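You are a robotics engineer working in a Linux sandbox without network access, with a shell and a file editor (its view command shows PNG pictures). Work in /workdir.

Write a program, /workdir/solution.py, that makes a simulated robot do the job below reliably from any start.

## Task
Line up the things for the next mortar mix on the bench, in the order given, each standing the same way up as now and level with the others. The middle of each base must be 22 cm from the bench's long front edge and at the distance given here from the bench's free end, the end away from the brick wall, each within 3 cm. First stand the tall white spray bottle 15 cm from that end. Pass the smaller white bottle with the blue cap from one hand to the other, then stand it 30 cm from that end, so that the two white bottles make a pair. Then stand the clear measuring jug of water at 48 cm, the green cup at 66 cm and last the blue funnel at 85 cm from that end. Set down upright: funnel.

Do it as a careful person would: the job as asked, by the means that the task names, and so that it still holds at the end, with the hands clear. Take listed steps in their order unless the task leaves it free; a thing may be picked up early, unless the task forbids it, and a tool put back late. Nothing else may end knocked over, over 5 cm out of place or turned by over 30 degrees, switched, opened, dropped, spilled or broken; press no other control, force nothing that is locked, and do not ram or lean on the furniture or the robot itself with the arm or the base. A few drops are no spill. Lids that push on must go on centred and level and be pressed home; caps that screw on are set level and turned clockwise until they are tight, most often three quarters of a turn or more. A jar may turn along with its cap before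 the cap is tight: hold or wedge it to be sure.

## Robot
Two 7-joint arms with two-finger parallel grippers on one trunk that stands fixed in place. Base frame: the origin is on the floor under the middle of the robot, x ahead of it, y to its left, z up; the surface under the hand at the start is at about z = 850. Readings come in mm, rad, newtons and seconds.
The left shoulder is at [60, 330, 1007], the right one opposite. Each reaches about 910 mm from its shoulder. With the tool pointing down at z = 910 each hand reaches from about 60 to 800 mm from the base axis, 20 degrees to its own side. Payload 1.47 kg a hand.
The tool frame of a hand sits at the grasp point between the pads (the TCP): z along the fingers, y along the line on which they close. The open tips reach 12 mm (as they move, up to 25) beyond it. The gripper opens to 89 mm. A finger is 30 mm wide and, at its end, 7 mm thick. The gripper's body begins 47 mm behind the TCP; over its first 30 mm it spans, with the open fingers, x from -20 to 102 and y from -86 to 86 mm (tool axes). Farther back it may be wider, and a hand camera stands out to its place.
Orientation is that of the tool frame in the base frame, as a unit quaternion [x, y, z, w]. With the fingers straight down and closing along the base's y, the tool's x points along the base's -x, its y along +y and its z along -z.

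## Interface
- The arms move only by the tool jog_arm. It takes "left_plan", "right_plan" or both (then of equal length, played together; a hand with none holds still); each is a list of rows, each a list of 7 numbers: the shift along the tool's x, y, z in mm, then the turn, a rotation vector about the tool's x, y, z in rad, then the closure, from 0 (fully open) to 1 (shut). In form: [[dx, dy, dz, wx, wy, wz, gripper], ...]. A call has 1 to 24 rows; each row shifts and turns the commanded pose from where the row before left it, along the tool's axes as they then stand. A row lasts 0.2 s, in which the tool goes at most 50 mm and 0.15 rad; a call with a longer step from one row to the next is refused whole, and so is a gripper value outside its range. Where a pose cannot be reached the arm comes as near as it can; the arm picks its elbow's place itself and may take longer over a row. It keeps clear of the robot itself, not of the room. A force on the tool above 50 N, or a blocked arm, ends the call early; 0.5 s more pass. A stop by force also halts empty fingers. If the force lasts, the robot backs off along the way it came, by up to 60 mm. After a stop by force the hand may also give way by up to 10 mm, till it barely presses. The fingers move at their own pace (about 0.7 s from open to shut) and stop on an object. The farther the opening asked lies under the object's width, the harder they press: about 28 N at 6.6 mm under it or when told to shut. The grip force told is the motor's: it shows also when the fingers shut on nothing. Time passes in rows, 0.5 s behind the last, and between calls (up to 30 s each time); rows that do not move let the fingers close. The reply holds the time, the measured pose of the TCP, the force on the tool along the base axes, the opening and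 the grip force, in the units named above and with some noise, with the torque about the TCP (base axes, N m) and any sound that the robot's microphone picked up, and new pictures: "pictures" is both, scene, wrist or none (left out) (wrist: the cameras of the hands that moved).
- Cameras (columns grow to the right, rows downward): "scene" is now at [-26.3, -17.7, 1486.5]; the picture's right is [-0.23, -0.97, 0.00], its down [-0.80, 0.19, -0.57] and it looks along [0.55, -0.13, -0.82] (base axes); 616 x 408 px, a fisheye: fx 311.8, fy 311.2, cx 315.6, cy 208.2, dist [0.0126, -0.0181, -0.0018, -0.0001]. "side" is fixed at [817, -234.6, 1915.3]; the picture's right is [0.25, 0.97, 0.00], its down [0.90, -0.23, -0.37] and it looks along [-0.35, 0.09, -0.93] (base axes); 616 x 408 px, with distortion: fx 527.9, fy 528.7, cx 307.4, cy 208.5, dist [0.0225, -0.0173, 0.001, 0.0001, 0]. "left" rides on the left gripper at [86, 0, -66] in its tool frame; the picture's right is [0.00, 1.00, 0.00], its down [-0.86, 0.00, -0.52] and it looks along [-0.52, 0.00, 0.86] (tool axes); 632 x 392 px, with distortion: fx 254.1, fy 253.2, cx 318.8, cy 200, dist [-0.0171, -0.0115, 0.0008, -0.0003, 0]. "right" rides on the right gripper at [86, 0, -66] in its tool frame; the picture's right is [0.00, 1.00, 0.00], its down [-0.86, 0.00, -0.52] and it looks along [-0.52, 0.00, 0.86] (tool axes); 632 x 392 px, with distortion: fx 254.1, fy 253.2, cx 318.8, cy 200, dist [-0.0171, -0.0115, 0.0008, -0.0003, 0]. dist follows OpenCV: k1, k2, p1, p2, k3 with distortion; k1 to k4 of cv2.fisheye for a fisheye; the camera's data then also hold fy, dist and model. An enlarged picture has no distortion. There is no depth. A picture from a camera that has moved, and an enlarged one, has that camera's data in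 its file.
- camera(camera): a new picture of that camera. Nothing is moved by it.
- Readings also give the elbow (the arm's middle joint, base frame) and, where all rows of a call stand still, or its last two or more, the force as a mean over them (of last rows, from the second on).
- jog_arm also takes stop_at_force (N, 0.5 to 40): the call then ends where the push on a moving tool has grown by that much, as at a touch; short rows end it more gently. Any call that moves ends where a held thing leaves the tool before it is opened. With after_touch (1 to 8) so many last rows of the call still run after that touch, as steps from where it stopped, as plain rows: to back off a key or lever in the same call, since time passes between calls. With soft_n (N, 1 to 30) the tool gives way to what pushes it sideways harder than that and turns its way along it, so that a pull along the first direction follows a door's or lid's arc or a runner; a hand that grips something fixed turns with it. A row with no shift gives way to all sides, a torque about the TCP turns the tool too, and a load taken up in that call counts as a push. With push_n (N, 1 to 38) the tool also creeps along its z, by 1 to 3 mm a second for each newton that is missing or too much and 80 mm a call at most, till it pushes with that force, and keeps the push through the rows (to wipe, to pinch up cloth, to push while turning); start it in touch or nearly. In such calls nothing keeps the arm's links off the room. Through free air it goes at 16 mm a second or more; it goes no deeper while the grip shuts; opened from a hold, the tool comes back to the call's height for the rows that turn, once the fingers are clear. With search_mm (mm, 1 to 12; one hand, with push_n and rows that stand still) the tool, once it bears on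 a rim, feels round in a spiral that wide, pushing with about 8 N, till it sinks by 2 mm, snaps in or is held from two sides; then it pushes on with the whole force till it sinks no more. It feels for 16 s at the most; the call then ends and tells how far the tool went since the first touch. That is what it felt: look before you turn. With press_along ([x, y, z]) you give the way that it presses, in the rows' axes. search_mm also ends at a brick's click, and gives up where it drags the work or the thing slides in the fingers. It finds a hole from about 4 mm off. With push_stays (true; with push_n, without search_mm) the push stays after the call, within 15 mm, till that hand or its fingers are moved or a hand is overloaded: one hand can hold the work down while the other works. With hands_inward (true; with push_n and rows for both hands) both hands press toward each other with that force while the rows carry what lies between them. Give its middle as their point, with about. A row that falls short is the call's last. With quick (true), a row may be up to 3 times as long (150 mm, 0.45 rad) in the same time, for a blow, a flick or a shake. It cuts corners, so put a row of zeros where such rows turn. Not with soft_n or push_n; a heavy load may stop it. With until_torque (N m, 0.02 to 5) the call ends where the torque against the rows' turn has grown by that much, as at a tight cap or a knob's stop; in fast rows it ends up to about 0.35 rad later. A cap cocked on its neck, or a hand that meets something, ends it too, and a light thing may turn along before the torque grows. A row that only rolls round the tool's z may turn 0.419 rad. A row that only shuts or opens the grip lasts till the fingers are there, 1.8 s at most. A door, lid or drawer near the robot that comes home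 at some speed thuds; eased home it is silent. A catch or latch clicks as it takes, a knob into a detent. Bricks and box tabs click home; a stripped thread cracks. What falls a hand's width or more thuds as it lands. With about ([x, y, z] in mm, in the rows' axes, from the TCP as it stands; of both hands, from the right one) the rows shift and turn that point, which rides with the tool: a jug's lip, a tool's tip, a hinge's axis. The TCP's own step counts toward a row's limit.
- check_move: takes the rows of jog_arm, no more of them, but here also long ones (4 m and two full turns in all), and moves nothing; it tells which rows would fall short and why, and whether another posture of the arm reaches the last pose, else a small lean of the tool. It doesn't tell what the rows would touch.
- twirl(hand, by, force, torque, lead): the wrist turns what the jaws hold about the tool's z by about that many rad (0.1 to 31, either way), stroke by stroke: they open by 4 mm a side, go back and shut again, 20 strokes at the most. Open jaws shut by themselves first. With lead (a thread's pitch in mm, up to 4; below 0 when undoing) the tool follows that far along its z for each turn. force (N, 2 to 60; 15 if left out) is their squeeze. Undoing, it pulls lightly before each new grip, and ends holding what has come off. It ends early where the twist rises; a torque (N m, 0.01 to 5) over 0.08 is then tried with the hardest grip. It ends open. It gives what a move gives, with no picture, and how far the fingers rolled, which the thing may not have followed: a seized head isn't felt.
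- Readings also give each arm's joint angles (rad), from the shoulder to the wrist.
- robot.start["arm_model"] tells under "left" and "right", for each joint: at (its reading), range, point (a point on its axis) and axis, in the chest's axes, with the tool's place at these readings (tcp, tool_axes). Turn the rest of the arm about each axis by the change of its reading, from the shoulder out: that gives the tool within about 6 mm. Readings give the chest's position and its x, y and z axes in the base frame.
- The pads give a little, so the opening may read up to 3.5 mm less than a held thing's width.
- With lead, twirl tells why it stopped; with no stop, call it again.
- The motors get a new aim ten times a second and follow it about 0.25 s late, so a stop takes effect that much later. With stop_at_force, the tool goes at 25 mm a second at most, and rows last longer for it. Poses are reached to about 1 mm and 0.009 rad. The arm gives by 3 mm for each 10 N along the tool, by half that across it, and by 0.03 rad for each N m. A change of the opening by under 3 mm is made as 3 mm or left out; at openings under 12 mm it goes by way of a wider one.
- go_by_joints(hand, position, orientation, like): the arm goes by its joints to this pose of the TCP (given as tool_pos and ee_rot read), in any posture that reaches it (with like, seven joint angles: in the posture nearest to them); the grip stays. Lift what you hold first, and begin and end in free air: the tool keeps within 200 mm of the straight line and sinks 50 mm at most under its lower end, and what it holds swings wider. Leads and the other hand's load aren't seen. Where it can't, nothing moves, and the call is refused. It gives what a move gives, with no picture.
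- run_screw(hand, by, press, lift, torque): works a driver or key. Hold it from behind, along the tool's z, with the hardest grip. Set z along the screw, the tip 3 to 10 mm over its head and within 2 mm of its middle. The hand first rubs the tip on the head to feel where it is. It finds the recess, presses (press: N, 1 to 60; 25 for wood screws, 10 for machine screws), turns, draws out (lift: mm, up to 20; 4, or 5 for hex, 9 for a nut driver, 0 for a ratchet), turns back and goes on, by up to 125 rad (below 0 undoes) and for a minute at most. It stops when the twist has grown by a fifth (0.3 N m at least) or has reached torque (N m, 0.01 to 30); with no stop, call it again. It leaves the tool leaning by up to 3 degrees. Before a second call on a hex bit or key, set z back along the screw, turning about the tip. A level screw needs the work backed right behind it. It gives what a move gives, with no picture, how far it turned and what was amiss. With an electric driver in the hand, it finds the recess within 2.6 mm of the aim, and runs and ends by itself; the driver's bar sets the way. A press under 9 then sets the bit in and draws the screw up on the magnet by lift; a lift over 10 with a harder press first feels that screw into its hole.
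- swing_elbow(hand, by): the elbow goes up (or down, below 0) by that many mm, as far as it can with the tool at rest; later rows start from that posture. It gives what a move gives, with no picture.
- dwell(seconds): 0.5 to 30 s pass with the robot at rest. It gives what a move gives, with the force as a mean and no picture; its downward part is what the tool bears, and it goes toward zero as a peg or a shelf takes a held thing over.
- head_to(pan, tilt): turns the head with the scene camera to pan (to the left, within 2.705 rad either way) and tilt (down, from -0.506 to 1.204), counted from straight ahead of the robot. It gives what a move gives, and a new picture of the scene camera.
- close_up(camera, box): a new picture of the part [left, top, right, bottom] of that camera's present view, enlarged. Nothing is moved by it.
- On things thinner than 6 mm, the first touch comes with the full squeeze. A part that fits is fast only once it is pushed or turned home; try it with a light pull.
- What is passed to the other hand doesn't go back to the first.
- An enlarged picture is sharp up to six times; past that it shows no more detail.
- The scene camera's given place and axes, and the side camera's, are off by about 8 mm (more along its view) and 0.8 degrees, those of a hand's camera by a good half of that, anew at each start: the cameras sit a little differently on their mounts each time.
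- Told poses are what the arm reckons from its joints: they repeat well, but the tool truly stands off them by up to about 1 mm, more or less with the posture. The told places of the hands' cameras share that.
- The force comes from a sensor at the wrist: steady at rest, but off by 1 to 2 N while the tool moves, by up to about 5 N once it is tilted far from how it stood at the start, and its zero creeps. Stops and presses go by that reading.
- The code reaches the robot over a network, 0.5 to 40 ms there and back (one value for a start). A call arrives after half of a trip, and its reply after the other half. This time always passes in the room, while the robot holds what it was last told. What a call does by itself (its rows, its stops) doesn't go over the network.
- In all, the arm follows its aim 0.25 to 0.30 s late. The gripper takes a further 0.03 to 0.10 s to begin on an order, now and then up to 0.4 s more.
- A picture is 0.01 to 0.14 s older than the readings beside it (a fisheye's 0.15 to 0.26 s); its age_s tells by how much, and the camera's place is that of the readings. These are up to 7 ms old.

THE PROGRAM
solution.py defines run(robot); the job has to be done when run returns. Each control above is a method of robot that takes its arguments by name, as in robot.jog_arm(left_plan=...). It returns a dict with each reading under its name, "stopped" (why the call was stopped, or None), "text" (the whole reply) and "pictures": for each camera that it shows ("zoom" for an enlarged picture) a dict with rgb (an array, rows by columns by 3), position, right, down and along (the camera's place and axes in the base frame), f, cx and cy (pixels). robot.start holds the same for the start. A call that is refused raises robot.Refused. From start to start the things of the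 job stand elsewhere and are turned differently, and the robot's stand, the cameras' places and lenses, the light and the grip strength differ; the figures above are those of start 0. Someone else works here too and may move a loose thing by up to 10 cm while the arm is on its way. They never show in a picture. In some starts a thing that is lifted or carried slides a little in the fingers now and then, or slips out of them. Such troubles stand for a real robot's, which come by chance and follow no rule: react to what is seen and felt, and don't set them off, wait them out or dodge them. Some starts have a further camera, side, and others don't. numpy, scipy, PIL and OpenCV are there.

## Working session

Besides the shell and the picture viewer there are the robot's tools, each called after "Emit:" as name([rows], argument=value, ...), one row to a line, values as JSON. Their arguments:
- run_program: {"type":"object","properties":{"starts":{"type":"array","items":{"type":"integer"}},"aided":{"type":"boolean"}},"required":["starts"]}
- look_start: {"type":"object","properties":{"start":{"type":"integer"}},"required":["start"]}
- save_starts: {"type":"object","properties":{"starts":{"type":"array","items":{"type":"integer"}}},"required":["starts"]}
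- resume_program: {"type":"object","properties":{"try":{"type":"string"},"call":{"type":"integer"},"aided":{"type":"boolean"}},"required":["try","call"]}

Start 0 reads:
time: 0.0
left_tool_pos: [381.4, 87.1, 1221.6]
left_ee_rot: [-0.002, 1.0, -0.001, -0.003]
left_wrist_force: [0.0, 0.0, 0.0]
left_torque: [0.0, 0.0, 0.0]
left_finger_gap: 88.8
left_gripper_force: 0.1
left_joint angles: [0.569, -0.119, 0.066, 1.424, 0.012, 1.838, -2.501]
left_elbow: [73.0, 318.2, 1303.8]
right_tool_pos: [305.9, -244.8, 1171.5]
right_ee_rot: [0.0, 1.0, 0.0, 0.0]
right_wrist_force: [0.0, 0.0, 0.0]
right_torque: [0.0, 0.0, 0.0]
right_finger_gap: 88.8
right_gripper_force: 0.0
right_joint angles: [1.141, -0.761, -0.414, 1.997, -0.291, 1.852, -2.389]
right_elbow: [10.1, -490.9, 1252.1]
chest position: [0.0, -0.0, 1007.1]
chest axes: [[1.0, 0.0, 0.0], [0.0, 1.0, 0.0], [0.0, 0.0, 1.0]]
head pan, tilt: [-0.23, 0.965]
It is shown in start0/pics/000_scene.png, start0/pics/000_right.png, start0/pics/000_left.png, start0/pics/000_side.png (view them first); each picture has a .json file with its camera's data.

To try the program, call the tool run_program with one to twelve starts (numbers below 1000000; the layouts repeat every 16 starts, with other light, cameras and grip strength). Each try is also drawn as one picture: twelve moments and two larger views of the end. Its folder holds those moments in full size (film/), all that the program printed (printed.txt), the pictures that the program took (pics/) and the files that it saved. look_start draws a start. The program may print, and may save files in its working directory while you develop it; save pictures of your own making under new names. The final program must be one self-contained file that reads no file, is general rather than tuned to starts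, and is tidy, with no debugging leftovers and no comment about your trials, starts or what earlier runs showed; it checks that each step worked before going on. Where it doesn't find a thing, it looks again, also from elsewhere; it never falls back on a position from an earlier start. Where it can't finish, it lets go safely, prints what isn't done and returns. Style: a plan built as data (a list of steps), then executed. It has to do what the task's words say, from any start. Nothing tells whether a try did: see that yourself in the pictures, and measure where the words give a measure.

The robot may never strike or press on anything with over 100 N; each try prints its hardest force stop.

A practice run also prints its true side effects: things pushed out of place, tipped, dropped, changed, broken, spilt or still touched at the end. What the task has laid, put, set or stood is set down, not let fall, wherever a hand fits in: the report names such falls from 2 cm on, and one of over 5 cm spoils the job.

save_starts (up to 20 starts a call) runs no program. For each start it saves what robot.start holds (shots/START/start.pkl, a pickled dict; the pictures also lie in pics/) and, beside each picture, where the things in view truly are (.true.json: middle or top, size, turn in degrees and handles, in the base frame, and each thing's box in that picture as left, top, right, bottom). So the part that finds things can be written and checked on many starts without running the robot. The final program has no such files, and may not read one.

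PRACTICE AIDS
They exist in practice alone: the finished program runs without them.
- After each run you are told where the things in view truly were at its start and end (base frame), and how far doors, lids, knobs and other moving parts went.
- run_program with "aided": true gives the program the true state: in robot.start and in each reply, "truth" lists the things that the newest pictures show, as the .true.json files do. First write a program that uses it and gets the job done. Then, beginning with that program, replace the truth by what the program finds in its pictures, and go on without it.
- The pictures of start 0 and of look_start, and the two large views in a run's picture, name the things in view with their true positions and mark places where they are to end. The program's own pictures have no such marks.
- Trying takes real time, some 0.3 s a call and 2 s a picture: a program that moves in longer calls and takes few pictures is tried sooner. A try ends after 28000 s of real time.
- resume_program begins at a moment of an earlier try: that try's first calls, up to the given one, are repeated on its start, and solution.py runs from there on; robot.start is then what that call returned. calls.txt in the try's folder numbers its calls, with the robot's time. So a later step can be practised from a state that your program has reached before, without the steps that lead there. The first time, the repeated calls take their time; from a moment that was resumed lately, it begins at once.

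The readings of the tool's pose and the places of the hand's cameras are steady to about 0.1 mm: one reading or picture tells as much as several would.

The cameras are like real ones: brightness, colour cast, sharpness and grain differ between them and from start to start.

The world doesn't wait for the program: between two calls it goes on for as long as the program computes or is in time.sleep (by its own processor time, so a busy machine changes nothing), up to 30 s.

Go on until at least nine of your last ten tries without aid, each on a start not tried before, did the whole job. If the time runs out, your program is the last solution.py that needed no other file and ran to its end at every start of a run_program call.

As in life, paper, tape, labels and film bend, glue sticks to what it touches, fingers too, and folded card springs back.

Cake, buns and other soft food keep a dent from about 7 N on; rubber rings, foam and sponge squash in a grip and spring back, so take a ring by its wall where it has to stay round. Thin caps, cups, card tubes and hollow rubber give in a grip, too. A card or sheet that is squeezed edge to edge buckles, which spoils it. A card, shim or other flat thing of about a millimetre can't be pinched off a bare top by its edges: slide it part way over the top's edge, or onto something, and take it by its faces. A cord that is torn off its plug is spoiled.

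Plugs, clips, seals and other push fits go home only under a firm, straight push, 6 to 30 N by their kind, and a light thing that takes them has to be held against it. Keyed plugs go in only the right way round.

```bash
cd /workdir; ls -laR . | head -50; cat start0/pics/*.json; nproc; python3 -V; python3 -c "import cv2, scipy, numpy; print(cv2.__version__, scipy.__version__, numpy.__version__)"; pip list 2>/dev/null
```

```text
.:
total 16
drwxr-xr-x  4 agent agent 4096 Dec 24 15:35 .
drwxr-xr-x 22 root  root  4096 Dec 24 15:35 ..
drwxr-xr-x  2 agent agent 4096 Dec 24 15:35 pics
drwxr-xr-x  3 agent agent 4096 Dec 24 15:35 start0

./pics:
total 8
drwxr-xr-x 2 agent agent 4096 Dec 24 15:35 .
drwxr-xr-x 4 agent agent 4096 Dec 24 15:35 ..

./start0:
total 12
drwxr-xr-x 3 agent agent 4096 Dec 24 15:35 .
drwxr-xr-x 4 agent agent 4096 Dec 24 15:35 ..
drwxr-xr-x 2 agent agent 4096 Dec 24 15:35 pics

./start0/pics:
total 1420
drwxr-xr-x 2 agent agent   4096 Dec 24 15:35 .
drwxr-xr-x 3 agent agent   4096 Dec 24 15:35 ..
-rw-r--r-- 1 agent agent    272 Jan  1  1970 000_left.json
-rw-r--r-- 1 agent agent 379442 Jan  1  1970 000_left.png
-rw-r--r-- 1 agent agent    273 Jan  1  1970 000_right.json
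-rw-r--r-- 1 agent agent 312040 Jan  1  1970 000_right.png
-rw-r--r-- 1 agent agent    275 Jan  1  1970 000_scene.json
-rw-r--r-- 1 agent agent 355120 Jan  1  1970 000_scene.png
-rw-r--r-- 1 agent agent    273 Jan  1  1970 000_side.json
-rw-r--r-- 1 agent agent 372946 Jan  1  1970 000_side.png
{"position": [294.6, 86.6, 1288.8], "right": [-0.0042, 1.0, -0.0014], "down": [0.8582, 0.0043, 0.5133], "along": [0.5133, 0.001, -0.8582], "f": 254.1, "cx": 318.8, "cy": 200.0, "fy": 253.2, "dist": [-0.0171, -0.0115, 0.0008, -0.0003, 0], "model": "radial", "age_s": 0.094}{"position": [218.6, -244.0, 1237.4], "right": [-0.0012, 1.0, 0.001], "down": [0.8557, 0.0006, 0.5173], "along": [0.5173, 0.0015, -0.8557], "f": 254.1, "cx": 318.8, "cy": 200.0, "fy": 253.2, "dist": [-0.0171, -0.0115, 0.0008, -0.0003, 0], "model": "radial", "age_s": 0.092}{"position": [-26.3, -17.7, 1486.5], "right": [-0.2281, -0.9736, 0.0], "down": [-0.8007, 0.1876, -0.5689], "along": [0.5539, -0.1297, -0.8224], "f": 311.8, "cx": 315.6, "cy": 208.2, "fy": 311.2, "dist": [0.0126, -0.0181, -0.0018, -0.0001], "model": "fisheye", "age_s": 0.209}{"position": [817.0, -234.6, 1915.3], "right": [0.2518, 0.9678, 0.0], "down": [0.9005, -0.2343, -0.3665], "along": [-0.3546, 0.0923, -0.9304], "f": 527.9, "cx": 307.4, "cy": 208.5, "fy": 528.7, "dist": [0.0225, -0.0173, 0.001, 0.0001, 0], "model": "radial", "age_s": 0.085}2
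Python 3.13.15
4.12.0 1.16.1 2.3.5
```

View /workdir/start0/pics/000_scene.png

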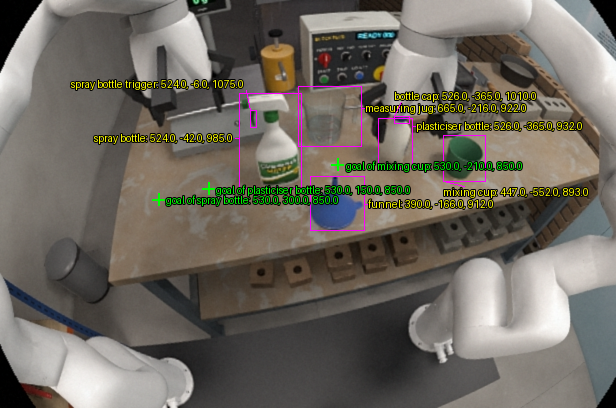

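View /workdir/start0/pics/000_right.png

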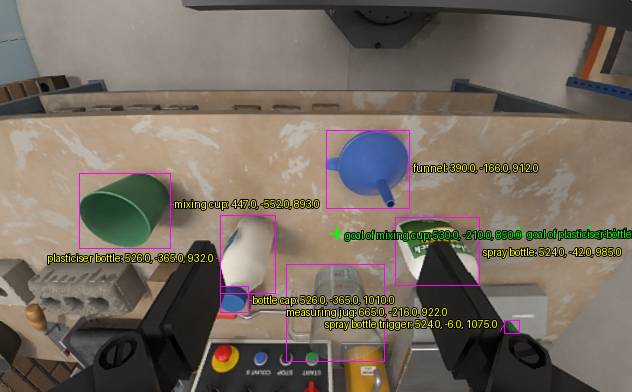

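View /workdir/start0/pics/000_left.png

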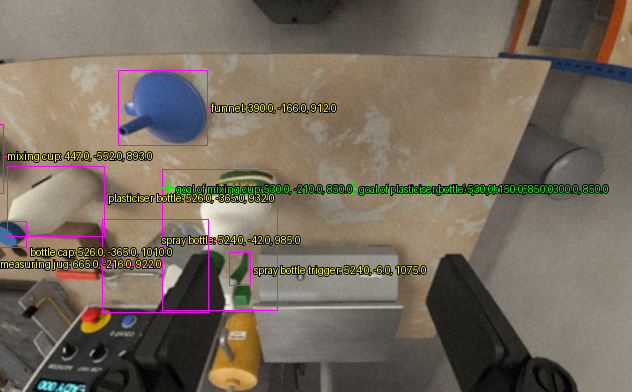

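View /workdir/start0/pics/000_side.png

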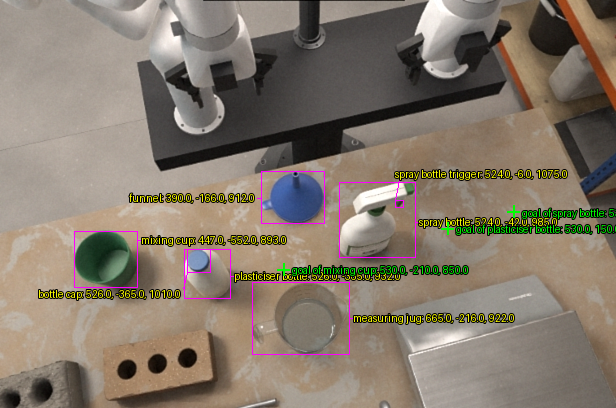

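Emit:
save_starts(starts=[0,1,2,3,4,5,6,7,8,9,10,11,12,13,14,15])

```text
shots/0: start.pkl, pics/000_scene.true.json, pics/000_right.true.json, pics/000_left.true.json, pics/000_side.true.json
shots/1: start.pkl, pics/000_scene.true.json, pics/000_right.true.json, pics/000_left.true.json, pics/000_side.true.json
shots/2: start.pkl, pics/000_scene.true.json, pics/000_right.true.json, pics/000_left.true.json, pics/000_side.true.json
shots/3: start.pkl, pics/000_scene.true.json, pics/000_right.true.json, pics/000_left.true.json, pics/000_side.true.json
shots/4: start.pkl, pics/000_scene.true.json, pics/000_right.true.json, pics/000_left.true.json, pics/000_side.true.json
shots/5: start.pkl, pics/000_scene.true.json, pics/000_right.true.json, pics/000_left.true.json, pics/000_side.true.json
shots/6: start.pkl, pics/000_scene.true.json, pics/000_right.true.json, pics/000_left.true.json, pics/000_side.true.json
shots/7: start.pkl, pics/000_scene.true.json, pics/000_right.true.json, pics/000_left.true.json, pics/000_side.true.json
shots/8: start.pkl, pics/000_scene.true.json, pics/000_right.true.json, pics/000_left.true.json, pics/000_side.true.json
shots/9: start.pkl, pics/000_scene.true.json, pics/000_right.true.json, pics/000_left.true.json, pics/000_side.true.json
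shots/10: start.pkl, pics/000_scene.true.json, pics/000_right.true.json, pics/000_left.true.json, pics/000_side.true.json
shots/11: start.pkl, pics/000_scene.true.json, pics/000_right.true.json, pics/000_left.true.json, pics/000_side.true.json
shots/12: start.pkl, pics/000_scene.true.json, pics/000_right.true.json, pics/000_left.true.json, pics/000_side.true.json
shots/13: start.pkl, pics/000_scene.true.json, pics/000_right.true.json, pics/000_left.true.json, pics/000_side.true.json
shots/14: start.pkl, pics/000_scene.true.json, pics/000_right.true.json, pics/000_left.true.json, pics/000_side.true.json
shots/15: start.pkl, pics/000_scene.true.json, pics/000_right.true.json, pics/000_left.true.json, pics/000_side.true.json
```

```bash
cd /workdir; ls -R shots/0; for f in shots/0/pics/*.true.json; do echo $f; cat $f; echo; done; python3 -c "
import pickle, numpy as np
s=pickle.load(open('shots/0/start.pkl','rb'))
def show(d,ind=0):
    for k,v in d.items():
        if isinstance(v,dict): print(' '*ind+k+':'); show(v,ind+2)
        elif isinstance(v,np.ndarray) and v.size>20: print(' '*ind+k,v.shape,v.dtype)
        else: print(' '*ind+k,repr(v))
show(s)
"
```

```text
shots/0:
pics
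start.pkl

shots/0/pics:
000_left.json
000_left.png
000_left.true.json
000_right.json
000_right.png
000_right.true.json
000_scene.json
000_scene.png
000_scene.true.json
000_side.json
000_side.png
000_side.true.json
shots/0/pics/000_left.true.json
{"time_s": 0.0, "things": [{"name": "spray bottle", "centre": [524.0, -42.0, 985.0], "size": [111.0, 58.0, 270.0], "yaw": -90.0, "tilt": 0, "foot_top_z": [850.0, 1120.0], "box": [162, 169, 277, 310]}, {"name": "front of the bench", "top": [440.0, -450.0, 850.0], "size": [1680.0, 220.0], "yaw": -90.0}, {"name": "plasticiser bottle", "centre": [526.0, -365.0, 932.0], "size": [70.0, 70.0, 165.0], "yaw": -39.0, "tilt": 0, "foot_top_z": [850.0, 1015.0], "box": [7, 166, 104, 236]}, {"name": "measuring jug", "centre": [665.0, -216.0, 922.0], "size": [173.0, 120.0, 145.0], "yaw": -90.0, "tilt": 0, "foot_top_z": [850.0, 995.0], "handles": [[665.0, -296.0, 930.0]], "box": [102, 219, 208, 312]}, {"name": "mixing cup", "centre": [447.0, -552.0, 893.0], "size": [104.0, 101.0, 85.0], "yaw": 2.0, "tilt": 0, "foot_top_z": [850.0, 935.0], "box": [-59, 124, 3, 193]}, {"name": "funnel", "centre": [390.0, -166.0, 912.0], "size": [135.0, 115.0, 125.0], "yaw": -90.0, "tilt": 0, "foot_top_z": [850.0, 975.0], "box": [118, 70, 207, 145]}, {"name": "spray bottle trigger", "centre": [524.0, -6.0, 1075.0], "handles": [[524.0, 1.0, 1070.0]], "moves": "turns", "axis": [-1.0, 0.0, 0.0], "pivot": [524.0, -10.0, 1098.0], "now": -0.0, "shut_open": [0.0, 20.0], "box": [229, 252, 250, 285]}, {"name": "bottle cap", "centre": [526.0, -365.0, 1010.0], "size": [38.0, 37.0, 16.0], "yaw": -39.0, "tilt": 0, "foot_top_z": [1002.0, 1018.0], "box": [-8, 221, 26, 247]}]}
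shots/0/pics/000_right.true.json
{"time_s": 0.0, "things": [{"name": "spray bottle", "centre": [524.0, -42.0, 985.0], "size": [111.0, 58.0, 270.0], "yaw": -90.0, "tilt": 0, "foot_top_z": [850.0, 1120.0], "box": [395, 217, 479, 285]}, {"name": "front of the bench", "top": [440.0, -450.0, 850.0], "size": [1680.0, 220.0], "yaw": -90.0}, {"name": "plasticiser bottle", "centre": [526.0, -365.0, 932.0], "size": [70.0, 70.0, 165.0], "yaw": -39.0, "tilt": 0, "foot_top_z": [850.0, 1015.0], "box": [220, 215, 275, 293]}, {"name": "measuring jug", "centre": [665.0, -216.0, 922.0], "size": [173.0, 120.0, 145.0], "yaw": -90.0, "tilt": 0, "foot_top_z": [850.0, 995.0], "handles": [[665.0, -296.0, 930.0]], "box": [286, 264, 384, 361]}, {"name": "mixing cup", "centre": [447.0, -552.0, 893.0], "size": [104.0, 101.0, 85.0], "yaw": 2.0, "tilt": 0, "foot_top_z": [850.0, 935.0], "box": [79, 173, 170, 248]}, {"name": "funnel", "centre": [390.0, -166.0, 912.0], "size": [135.0, 115.0, 125.0], "yaw": -90.0, "tilt": 0, "foot_top_z": [850.0, 975.0], "box": [326, 130, 409, 208]}, {"name": "spray bottle trigger", "centre": [524.0, -6.0, 1075.0], "handles": [[524.0, 1.0, 1070.0]], "moves": "turns", "axis": [-1.0, 0.0, 0.0], "pivot": [524.0, -10.0, 1098.0], "now": -0.0, "shut_open": [0.0, 20.0], "box": [504, 320, 519, 333]}, {"name": "bottle cap", "centre": [526.0, -365.0, 1010.0], "size": [38.0, 37.0, 16.0], "yaw": -39.0, "tilt": 0, "foot_top_z": [1002.0, 1018.0], "box": [220, 286, 248, 312]}]}
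shots/0/pics/000_scene.true.json
{"time_s": 0.0, "things": [{"name": "spray bottle", "centre": [524.0, -42.0, 985.0], "size": [111.0, 58.0, 270.0], "yaw": -90.0, "tilt": 0, "foot_top_z": [850.0, 1120.0], "box": [239, 93, 301, 188]}, {"name": "front of the bench", "top": [440.0, -450.0, 850.0], "size": [1680.0, 220.0], "yaw": -90.0}, {"name": "plasticiser bottle", "centre": [526.0, -365.0, 932.0], "size": [70.0, 70.0, 165.0], "yaw": -39.0, "tilt": 0, "foot_top_z": [850.0, 1015.0], "box": [378, 118, 412, 168]}, {"name": "measuring jug", "centre": [665.0, -216.0, 922.0], "size": [173.0, 120.0, 145.0], "yaw": -90.0, "tilt": 0, "foot_top_z": [850.0, 995.0], "handles": [[665.0, -296.0, 930.0]], "box": [298, 86, 361, 146]}, {"name": "mixing cup", "centre": [447.0, -552.0, 893.0], "size": [104.0, 101.0, 85.0], "yaw": 2.0, "tilt": 0, "foot_top_z": [850.0, 935.0], "box": [443, 135, 485, 181]}, {"name": "funnel", "centre": [390.0, -166.0, 912.0], "size": [135.0, 115.0, 125.0], "yaw": -90.0, "tilt": 0, "foot_top_z": [850.0, 975.0], "box": [310, 176, 364, 230]}, {"name": "spray bottle trigger", "centre": [524.0, -6.0, 1075.0], "handles": [[524.0, 1.0, 1070.0]], "moves": "turns", "axis": [-1.0, 0.0, 0.0], "pivot": [524.0, -10.0, 1098.0], "now": -0.0, "shut_open": [0.0, 20.0], "box": [250, 110, 256, 127]}, {"name": "bottle cap", "centre": [526.0, -365.0, 1010.0], "size": [38.0, 37.0, 16.0], "yaw": -39.0, "tilt": 0, "foot_top_z": [1002.0, 1018.0], "box": [394, 116, 409, 123]}]}
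shots/0/pics/000_side.true.json
{"time_s": 0.0, "things": [{"name": "spray bottle", "centre": [524.0, -42.0, 985.0], "size": [111.0, 58.0, 270.0], "yaw": -90.0, "tilt": 0, "foot_top_z": [850.0, 1120.0], "box": [339, 182, 415, 257]}, {"name": "front of the bench", "top": [440.0, -450.0, 850.0], "size": [1680.0, 220.0], "yaw": -90.0}, {"name": "plasticiser bottle", "centre": [526.0, -365.0, 932.0], "size": [70.0, 70.0, 165.0], "yaw": -39.0, "tilt": 0, "foot_top_z": [850.0, 1015.0], "box": [184, 249, 230, 298]}, {"name": "measuring jug", "centre": [665.0, -216.0, 922.0], "size": [173.0, 120.0, 145.0], "yaw": -90.0, "tilt": 0, "foot_top_z": [850.0, 995.0], "handles": [[665.0, -296.0, 930.0]], "box": [252, 282, 349, 354]}, {"name": "mixing cup", "centre": [447.0, -552.0, 893.0], "size": [104.0, 101.0, 85.0], "yaw": 2.0, "tilt": 0, "foot_top_z": [850.0, 935.0], "box": [74, 231, 137, 287]}, {"name": "funnel", "centre": [390.0, -166.0, 912.0], "size": [135.0, 115.0, 125.0], "yaw": -90.0, "tilt": 0, "foot_top_z": [850.0, 975.0], "box": [261, 171, 324, 223]}, {"name": "spray bottle trigger", "centre": [524.0, -6.0, 1075.0], "handles": [[524.0, 1.0, 1070.0]], "moves": "turns", "axis": [-1.0, 0.0, 0.0], "pivot": [524.0, -10.0, 1098.0], "now": -0.0, "shut_open": [0.0, 20.0], "box": [395, 200, 403, 207]}, {"name": "bottle cap", "centre": [526.0, -365.0, 1010.0], "size": [38.0, 37.0, 16.0], "yaw": -39.0, "tilt": 0, "foot_top_z": [1002.0, 1018.0], "box": [187, 249, 210, 272]}]}
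stopped None
text 'time: 0.0\nleft_tool_pos: [381.4, 87.1, 1221.6]\nleft_ee_rot: [-0.002, 1.0, -0.001, -0.003]\nleft_wrist_force: [0.0, 0.0, 0.0]\nleft_torque: [0.0, 0.0, 0.0]\nleft_finger_gap: 88.8\nleft_gripper_force: 0.1\nleft_joint angles: [0.569, -0.119, 0.066, 1.424, 0.012, 1.838, -2.501]\nleft_elbow: [73.0, 318.2, 1303.8]\nright_tool_pos: [305.9, -244.8, 1171.5]\nright_ee_rot: [0.0, 1.0, 0.0, 0.0]\nright_wrist_force: [0.0, 0.0, 0.0]\nright_torque: [0.0, 0.0, 0.0]\nright_finger_gap: 88.8\nright_gripper_force: 0.0\nright_joint angles: [1.141, -0.761, -0.414, 1.997, -0.291, 1.852, -2.389]\nright_elbow: [10.1, -490.9, 1252.1]\nchest position: [0.0, -0.0, 1007.1]\nchest axes: [[1.0, 0.0, 0.0], [0.0, 1.0, 0.0], [0.0, 0.0, 1.0]]\nhead pan, tilt: [-0.23, 0.965]'
time 0.0
left_tool_pos [381.4, 87.1, 1221.6]
left_ee_rot [-0.002, 1.0, -0.001, -0.003]
left_wrist_force [0.0, 0.0, 0.0]
left_torque [0.0, 0.0, 0.0]
left_finger_gap 88.8
left_gripper_force 0.1
left_joint angles [0.569, -0.119, 0.066, 1.424, 0.012, 1.838, -2.501]
left_elbow [73.0, 318.2, 1303.8]
right_tool_pos [305.9, -244.8, 1171.5]
right_ee_rot [0.0, 1.0, 0.0, 0.0]
right_wrist_force [0.0, 0.0, 0.0]
right_torque [0.0, 0.0, 0.0]
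right_finger_gap 88.8
right_gripper_force 0.0
right_joint angles [1.141, -0.761, -0.414, 1.997, -0.291, 1.852, -2.389]
right_elbow [10.1, -490.9, 1252.1]
chest position [0.0, -0.0, 1007.1]
chest axes [[1.0, 0.0, 0.0], [0.0, 1.0, 0.0], [0.0, 0.0, 1.0]]
head pan, tilt [-0.23, 0.965]
pictures:
  scene:
    position array([ -26.3,  -17.7, 1486.5])
    right array([-0.2281, -0.9736,  0.    ])
    down array([-0.8007,  0.1876, -0.5689])
    along array([ 0.5539, -0.1297, -0.8224])
    f 311.8
    cx 315.6
    cy 208.2
    fy 311.2
    dist array([ 0.0126, -0.0181, -0.0018, -0.0001])
    model 'fisheye'
    age_s 0.209
    rgb (408, 616, 3) uint8
  right:
    position array([ 218.6, -244. , 1237.4])
    right array([-0.0012,  1.    ,  0.001 ])
    down array([8.557e-01, 6.000e-04, 5.173e-01])
    along array([ 0.5173,  0.0015, -0.8557])
    f 254.1
    cx 318.8
    cy 200.0
    fy 253.2
    dist array([-0.0171, -0.0115,  0.0008, -0.0003,  0.    ])
    model 'radial'
    age_s 0.092
    rgb (392, 632, 3) uint8
  left:
    position array([ 294.6,   86.6, 1288.8])
    right array([-0.0042,  1.    , -0.0014])
    down array([0.8582, 0.0043, 0.5133])
    along array([ 0.5133,  0.001 , -0.8582])
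    f 254.1
    cx 318.8
    cy 200.0
    fy 253.2
    dist array([-0.0171, -0.0115,  0.0008, -0.0003,  0.    ])
    model 'radial'
    age_s 0.094
    rgb (392, 632, 3) uint8
  side:
    position array([ 817. , -234.6, 1915.3])
    right array([0.2518, 0.9678, 0.    ])
    down array([ 0.9005, -0.2343, -0.3665])
    along array([-0.3546,  0.0923, -0.9304])
    f 527.9
    cx 307.4
    cy 208.5
    fy 528.7
    dist array([ 0.0225, -0.0173,  0.001 ,  0.0001,  0.    ])
    model 'radial'
    age_s 0.085
    rgb (408, 616, 3) uint8
arm_model:
  left:
    at [0.56933, -0.11903, 0.06632, 1.42436, 0.01274, 1.83853, -2.50036]
    range [[-3.05433, 3.05433], [-2.02458, 2.05949], [-3.05433, 3.05433], [-0.05236, 3.15905], [-3.05433, 3.05433], [-1.65806, 3.10669], [-3.05433, 3.05433]]
    point [[60.0, 330.0, 0.0], [60.0, 330.0, 0.0], [30.7, 348.8, 290.9], [72.6, 317.8, 297.1], [321.6, 132.7, 461.7], [321.6, 132.7, 461.7], [382.1, 87.2, 364.5]]
    axis [[0.0, 0.0, -1.0], [0.5391, 0.8423, 0.0], [0.1001, -0.0641, -0.9929], [0.5933, 0.805, 0.0079], [-0.7756, 0.5742, -0.2621], [0.596, 0.803, -0.0045], [0.0046, 0.0021, 1.0]]
    slides [False, False, False, False, False, False, False]
    tcp [381.4, 86.9, 214.7]
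    tool_axes [[-1.0, -0.0027, 0.0046], [-0.0027, 1.0, -0.0021], [-0.0046, -0.0021, -1.0]]
  right:
    at [1.14214, -0.76149, -0.41364, 1.99631, -0.29217, 1.85092, -2.39005]
    range [[-3.05433, 3.05433], [-2.02458, 2.05949], [-3.05433, 3.05433], [-0.05236, 3.15905], [-3.05433, 3.05433], [-1.65806, 3.10669], [-3.05433, 3.05433]]
    point [[60.0, -330.0, 0.0], [60.0, -330.0, 0.0], [-24.0, -513.9, 212.1], [9.6, -491.0, 245.2], [250.4, -296.7, 411.3], [250.4, -296.7, 411.3], [305.9, -244.8, 314.3]]
    axis [[0.0, 0.0, 1.0], [-0.9095, 0.4156, 0.0], [-0.2868, -0.6276, 0.7238], [-0.7119, 0.6452, 0.2773], [0.7022, 0.656, 0.2767], [-0.6827, 0.7307, 0.0005], [-0.0002, 0.0005, -1.0]]
    slides [False, False, False, False, False, False, False]
    tcp [305.9, -244.7, 164.5]
    tool_axes [[-1.0, 0.0001, 0.0002], [0.0001, 1.0, 0.0005], [-0.0002, 0.0005, -1.0]]
```

```bash
cd /workdir; mkdir -p dev; cat > dev/lay.py <<'E'
import pickle, json, glob, numpy as np, sys, os
for s in sorted(int(x) for x in os.listdir('shots')):
    st=pickle.load(open(f'shots/{s}/start.pkl','rb'))
    T={}
    for f in glob.glob(f'shots/{s}/pics/*.true.json'):
        for t in json.load(open(f))['things']: T[t['name']]=t
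    print('start',s,list(st['pictures']), 'L',st['left_tool_pos'],'R',st['right_tool_pos'],st['head pan, tilt'],st['chest position'])
    for n,t in T.items():
        print('   ',n,t.get('centre',t.get('top')),t.get('size'),t.get('yaw'),t.get('handles',''))
E
python3 dev/lay.py
python3 -c "
from PIL import Image
for cam in ['scene','side']:
  for h in range(2):
    im=Image.new('RGB',(616*3,408*3))
    for i in range(8):
        im.paste(Image.open(f'shots/{i+8*h}/pics/000_{cam}.png'),(616*(i%3),408*(i//3)))
    im.save(f'dev/m_{cam}{h}.png')
"
```

```text
start 0 ['scene', 'right', 'left', 'side'] L [381.4, 87.1, 1221.6] R [305.9, -244.8, 1171.5] [-0.23, 0.965] [0.0, -0.0, 1007.1]
    spray bottle [524.0, -42.0, 985.0] [111.0, 58.0, 270.0] -90.0 
    front of the bench [440.0, -450.0, 850.0] [1680.0, 220.0] -90.0 
    plasticiser bottle [526.0, -365.0, 932.0] [70.0, 70.0, 165.0] -39.0 
    measuring jug [665.0, -216.0, 922.0] [173.0, 120.0, 145.0] -90.0 [[665.0, -296.0, 930.0]]
    mixing cup [447.0, -552.0, 893.0] [104.0, 101.0, 85.0] 2.0 
    funnel [390.0, -166.0, 912.0] [135.0, 115.0, 125.0] -90.0 
    spray bottle trigger [524.0, -6.0, 1075.0] None None [[524.0, 1.0, 1070.0]]
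    bottle cap [526.0, -365.0, 1010.0] [38.0, 37.0, 16.0] -39.0 
start 1 ['scene', 'right', 'left', 'side'] L [369.2, 132.0, 1179.3] R [331.4, -207.4, 1197.6] [-0.124, 0.681] [-0.2, -0.1, 1007.0]
    spray bottle [498.0, 94.0, 985.0] [111.0, 58.0, 270.0] -90.0 
    front of the bench [490.0, -400.0, 850.0] [1680.0, 220.0] -90.0 
    plasticiser bottle [410.0, -271.0, 932.0] [70.0, 70.0, 165.0] -112.0 
    measuring jug [678.0, -188.0, 922.0] [173.0, 120.0, 145.0] -90.0 [[678.0, -268.0, 930.0]]
    mixing cup [566.0, -541.0, 893.0] [104.0, 101.0, 85.0] 124.0 
    funnel [440.0, -130.0, 912.0] [135.0, 115.0, 125.0] -90.0 
    spray bottle trigger [498.0, 131.0, 1075.0] None None [[498.0, 138.0, 1070.0]]
    bottle cap [410.0, -271.0, 1010.0] [38.0, 37.0, 16.0] -112.0 
start 2 ['scene', 'right', 'left', 'side'] L [366.2, 139.1, 1144.2] R [356.7, -160.5, 1142.1] [0.07, 1.178] [-0.1, -0.1, 1007.0]
    spray bottle [448.0, 221.0, 985.0] [111.0, 58.0, 270.0] -90.0 
    front of the bench [490.0, -350.0, 850.0] [1680.0, 220.0] -90.0 
    plasticiser bottle [525.0, -252.0, 932.0] [70.0, 70.0, 165.0] -86.0 
    measuring jug [652.0, -173.0, 922.0] [173.0, 120.0, 145.0] -90.0 [[652.0, -253.0, 930.0]]
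    mixing cup [489.0, -431.0, 893.0] [104.0, 101.0, 85.0] -79.0 
    funnel [438.0, -44.0, 912.0] [135.0, 115.0, 125.0] 177.0 
    spray bottle trigger [448.0, 258.0, 1075.0] None None [[448.0, 265.0, 1070.0]]
    bottle cap [525.0, -252.0, 1010.0] [38.0, 37.0, 16.0] -86.0 
start 3 ['scene', 'right', 'left', 'side'] L [367.2, 135.4, 1166.9] R [434.1, -330.7, 1167.2] [0.106, 0.916] [-0.1, -0.1, 1006.9]
    spray bottle [386.0, 322.0, 985.0] [111.0, 58.0, 270.0] -84.0 
    front of the bench [490.0, -350.0, 850.0] [1680.0, 220.0] -90.0 
    plasticiser bottle [437.0, -225.0, 932.0] [70.0, 70.0, 165.0] 95.0 
    measuring jug [714.0, -117.0, 922.0] [173.0, 120.0, 145.0] -90.0 [[714.0, -197.0, 930.0]]
    mixing cup [544.0, -460.0, 893.0] [104.0, 101.0, 85.0] -55.0 
    funnel [409.0, -70.0, 912.0] [135.0, 115.0, 125.0] -86.0 
    bottle cap [437.0, -225.0, 1010.0] [38.0, 37.0, 16.0] 95.0 
    spray bottle trigger [382.0, 359.0, 1075.0] None None [[382.0, 365.0, 1070.0]]
    face brick [715.0, -350.0, 878.0] [194.0, 92.0, 57.0] -94.0 
start 4 ['scene', 'right', 'left', 'side'] L [363.0, 592.0, 1139.8] R [359.2, -156.8, 1150.0] [0.089, 0.48] [-0.1, 0.0, 1006.9]
    spray bottle [476.0, 199.0, 985.0] [111.0, 58.0, 270.0] -90.0 
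    front of the bench [490.0, -350.0, 850.0] [1680.0, 220.0] -90.0 
    plasticiser bottle [580.0, -337.0, 932.0] [70.0, 70.0, 165.0] -120.0 
    measuring jug [708.0, -149.0, 922.0] [173.0, 120.0, 145.0] -90.0 [[708.0, -229.0, 930.0]]
    mixing cup [529.0, -477.0, 893.0] [104.0, 101.0, 85.0] -126.0 
    funnel [440.0, -85.0, 912.0] [135.0, 115.0, 125.0] -90.0 
    bottle cap [580.0, -337.0, 1010.0] [38.0, 37.0, 16.0] -120.0 
    spray bottle trigger [476.0, 236.0, 1075.0] None None [[476.0, 243.0, 1070.0]]
start 5 ['scene', 'right', 'left', 'side'] L [368.6, 131.2, 1210.8] R [348.5, -179.5, 1190.9] [-0.084, 0.798] [-0.1, -0.0, 1006.9]
    spray bottle [657.0, 5.0, 985.0] [111.0, 58.0, 270.0] -90.0 
    front of the bench [540.0, -400.0, 850.0] [1680.0, 220.0] -90.0 
    plasticiser bottle [477.0, -254.0, 932.0] [70.0, 70.0, 165.0] 4.0 
    measuring jug [773.0, -144.0, 922.0] [173.0, 120.0, 145.0] -90.0 [[773.0, -224.0, 930.0]]
    mixing cup [579.0, -472.0, 893.0] [104.0, 101.0, 85.0] 33.0 
    funnel [490.0, -90.0, 912.0] [135.0, 115.0, 125.0] -90.0 
    bottle cap [477.0, -254.0, 1010.0] [38.0, 37.0, 16.0] 4.0 
    spray bottle trigger [657.0, 42.0, 1075.0] None None [[657.0, 49.0, 1070.0]]
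start 6 ['scene', 'right', 'left', 'side'] L [353.3, 169.0, 1192.2] R [350.5, -175.3, 1171.0] [0.084, 1.0] [0.0, -0.0, 1006.9]
    spray bottle [413.0, 160.0, 985.0] [111.0, 58.0, 270.0] -90.0 
    front of the bench [440.0, -350.0, 850.0] [1680.0, 220.0] -90.0 
    plasticiser bottle [402.0, -371.0, 932.0] [70.0, 70.0, 165.0] 8.0 
    measuring jug [604.0, -159.0, 922.0] [173.0, 120.0, 145.0] -90.0 [[604.0, -239.0, 930.0]]
    mixing cup [515.0, -386.0, 893.0] [104.0, 101.0, 85.0] 85.0 
    funnel [390.0, -74.0, 912.0] [135.0, 115.0, 125.0] -90.0 
    spray bottle trigger [413.0, 197.0, 1075.0] None None [[413.0, 204.0, 1070.0]]
    bottle cap [402.0, -371.0, 1010.0] [38.0, 37.0, 16.0] 8.0 
start 7 ['scene', 'right', 'left', 'side'] L [358.4, 597.4, 1151.1] R [344.9, -186.3, 1176.7] [-0.136, 0.607] [0.0, -0.0, 1007.1]
    spray bottle [515.0, 225.0, 985.0] [111.0, 58.0, 270.0] -90.0 
    front of the bench [490.0, -350.0, 850.0] [1680.0, 220.0] -90.0 
    plasticiser bottle [576.0, -305.0, 932.0] [70.0, 70.0, 165.0] 163.0 
    measuring jug [646.0, -117.0, 922.0] [173.0, 120.0, 145.0] -90.0 [[646.0, -197.0, 930.0]]
    mixing cup [573.0, -452.0, 893.0] [104.0, 101.0, 85.0] 18.0 
    funnel [440.0, -75.0, 912.0] [135.0, 115.0, 125.0] -90.0 
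    bottle cap [576.0, -305.0, 1010.0] [38.0, 37.0, 16.0] 163.0 
    spray bottle trigger [515.0, 262.0, 1075.0] None None [[515.0, 269.0, 1070.0]]
start 8 ['scene', 'right', 'left', 'side'] L [377.9, 101.8, 1189.2] R [367.2, -281.1, 1117.9] [-0.442, 0.846] [-0.1, 0.1, 1006.9]
    spray bottle [491.0, 4.0, 985.0] [111.0, 58.0, 270.0] -90.0 
    front of the bench [440.0, -450.0, 850.0] [1680.0, 220.0] -90.0 
    plasticiser bottle [359.0, -461.0, 932.0] [70.0, 70.0, 165.0] 88.0 
    measuring jug [655.0, -196.0, 922.0] [173.0, 120.0, 145.0] -90.0 [[655.0, -276.0, 930.0]]
    mixing cup [513.0, -565.0, 893.0] [104.0, 101.0, 85.0] 33.0 
    funnel [390.0, -152.0, 912.0] [135.0, 115.0, 125.0] -90.0 
    spray bottle trigger [491.0, 41.0, 1075.0] None None [[491.0, 48.0, 1070.0]]
    bottle cap [359.0, -461.0, 1010.0] [38.0, 37.0, 16.0] 88.0 
    face brick [665.0, -472.0, 878.0] [194.0, 92.0, 57.0] -94.0 
    bench scale tare button [716.0, 50.0, 914.0] None None [[716.0, 50.0, 916.0]]
start 9 ['scene', 'right', 'left', 'side'] L [363.1, 592.2, 1138.8] R [349.1, -176.9, 1210.0] [-0.094, 0.895] [-0.1, 0.0, 1007.1]
    spray bottle [597.0, 134.0, 985.0] [111.0, 58.0, 270.0] -90.0 
    front of the bench [490.0, -350.0, 850.0] [1680.0, 220.0] -90.0 
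    plasticiser bottle [509.0, -262.0, 932.0] [70.0, 70.0, 165.0] 54.0 
    measuring jug [639.0, -183.0, 922.0] [173.0, 120.0, 145.0] -90.0 [[639.0, -263.0, 930.0]]
    mixing cup [569.0, -453.0, 893.0] [104.0, 101.0, 85.0] -18.0 
    funnel [408.0, 5.0, 912.0] [135.0, 115.0, 125.0] 94.0 
    bottle cap [509.0, -262.0, 1010.0] [38.0, 37.0, 16.0] 54.0 
    spray bottle trigger [597.0, 171.0, 1075.0] None None [[597.0, 178.0, 1070.0]]
start 10 ['scene', 'right', 'left', 'side'] L [356.2, 599.9, 1172.0] R [358.0, -159.2, 1213.9] [-0.133, 0.627] [-0.3, -0.3, 1006.9]
    spray bottle [626.0, 196.0, 985.0] [111.0, 58.0, 270.0] -90.0 
    front of the bench [540.0, -350.0, 850.0] [1680.0, 220.0] -90.0 
    plasticiser bottle [632.0, -235.0, 932.0] [70.0, 70.0, 165.0] 105.0 
    measuring jug [779.0, -110.0, 922.0] [173.0, 120.0, 145.0] -90.0 [[779.0, -190.0, 930.0]]
    mixing cup [562.0, -398.0, 893.0] [104.0, 101.0, 85.0] -51.0 
    funnel [480.0, -51.0, 912.0] [135.0, 115.0, 125.0] 94.0 
    bottle cap [632.0, -235.0, 1010.0] [38.0, 37.0, 16.0] 105.0 
start 11 ['scene', 'right', 'left', 'side'] L [364.7, 142.2, 1153.0] R [334.5, -203.2, 1132.2] [-0.171, 0.557] [-0.1, 0.1, 1006.8]
    spray bottle [413.0, 193.0, 985.0] [111.0, 58.0, 270.0] -90.0 
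    front of the bench [490.0, -400.0, 850.0] [1680.0, 220.0] -90.0 
    plasticiser bottle [437.0, -246.0, 932.0] [70.0, 70.0, 165.0] -39.0 
    measuring jug [696.0, -166.0, 922.0] [173.0, 120.0, 145.0] -90.0 [[696.0, -246.0, 930.0]]
    mixing cup [469.0, -422.0, 893.0] [104.0, 101.0, 85.0] 9.0 
    funnel [424.0, -69.0, 912.0] [135.0, 115.0, 125.0] -29.0 
    spray bottle trigger [413.0, 230.0, 1075.0] None None [[413.0, 237.0, 1070.0]]
    bottle cap [437.0, -246.0, 1010.0] [38.0, 37.0, 16.0] -39.0 
start 12 ['scene', 'right', 'left', 'side'] L [380.3, 95.0, 1187.2] R [333.1, -206.0, 1178.7] [0.016, 0.684] [0.1, -0.1, 1007.0]
    spray bottle [476.0, 72.0, 985.0] [111.0, 58.0, 270.0] -90.0 
    front of the bench [490.0, -450.0, 850.0] [1680.0, 220.0] -90.0 
    plasticiser bottle [434.0, -462.0, 932.0] [70.0, 70.0, 165.0] 95.0 
    measuring jug [697.0, -227.0, 922.0] [173.0, 120.0, 145.0] -90.0 [[697.0, -307.0, 930.0]]
    mixing cup [585.0, -576.0, 893.0] [104.0, 101.0, 85.0] 72.0 
    funnel [440.0, -165.0, 912.0] [135.0, 115.0, 125.0] -90.0 
    spray bottle trigger [476.0, 109.0, 1075.0] None None [[476.0, 116.0, 1070.0]]
    bottle cap [434.0, -462.0, 1010.0] [38.0, 37.0, 16.0] 95.0 
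start 13 ['scene', 'right', 'left', 'side'] L [386.8, 59.4, 1211.4] R [309.5, -239.9, 1172.0] [0.03, 0.646] [0.1, -0.2, 1006.9]
    spray bottle [457.0, 61.0, 985.0] [111.0, 58.0, 270.0] -90.0 
    front of the bench [490.0, -450.0, 850.0] [1680.0, 220.0] -90.0 
    plasticiser bottle [552.0, -404.0, 932.0] [70.0, 70.0, 165.0] 83.0 
    measuring jug [669.0, -274.0, 922.0] [173.0, 120.0, 145.0] -90.0 [[669.0, -354.0, 930.0]]
    mixing cup [512.0, -610.0, 893.0] [104.0, 101.0, 85.0] 126.0 
    funnel [440.0, -171.0, 912.0] [135.0, 115.0, 125.0] -90.0 
    spray bottle trigger [457.0, 98.0, 1075.0] None None [[457.0, 105.0, 1070.0]]
    bottle cap [552.0, -404.0, 1010.0] [38.0, 37.0, 16.0] 83.0 
start 14 ['scene', 'right', 'left', 'side'] L [371.8, 122.1, 1123.6] R [360.5, -152.9, 1119.5] [-0.223, 0.489] [-0.1, -0.0, 1006.9]
    spray bottle [434.0, 153.0, 985.0] [111.0, 58.0, 270.0] -90.0 
    front of the bench [540.0, -400.0, 850.0] [1680.0, 220.0] -90.0 
    plasticiser bottle [582.0, -246.0, 932.0] [70.0, 70.0, 165.0] 95.0 
    measuring jug [840.0, -149.0, 922.0] [173.0, 120.0, 145.0] -90.0 [[840.0, -229.0, 930.0]]
    mixing cup [583.0, -443.0, 893.0] [104.0, 101.0, 85.0] -51.0 
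    funnel [490.0, -125.0, 912.0] [135.0, 115.0, 125.0] -90.0 
    spray bottle trigger [434.0, 190.0, 1075.0] None None [[434.0, 197.0, 1070.0]]
    bottle cap [582.0, -246.0, 1010.0] [38.0, 37.0, 16.0] 95.0 
start 15 ['scene', 'right', 'left', 'side'] L [380.7, 92.1, 1122.8] R [326.6, -216.0, 1126.6] [-0.194, 0.984] [0.1, -0.0, 1006.8]
    spray bottle [496.0, 270.0, 985.0] [111.0, 58.0, 270.0] -90.0 
    front of the bench [490.0, -400.0, 850.0] [1680.0, 220.0] -90.0 
    plasticiser bottle [426.0, -487.0, 932.0] [70.0, 70.0, 165.0] 125.0 
    measuring jug [654.0, -221.0, 922.0] [173.0, 120.0, 145.0] -90.0 [[654.0, -301.0, 930.0]]
    mixing cup [442.0, -366.0, 893.0] [104.0, 101.0, 85.0] 97.0 
    funnel [415.0, -172.0, 912.0] [135.0, 115.0, 125.0] 89.0 
    spray bottle trigger [496.0, 307.0, 1075.0] None None [[496.0, 314.0, 1070.0]]
    bottle cap [426.0, -487.0, 1010.0] [38.0, 37.0, 16.0] 125.0 
    bench scale tare button [766.0, 100.0, 914.0] None None [[766.0, 100.0, 916.0]]
```

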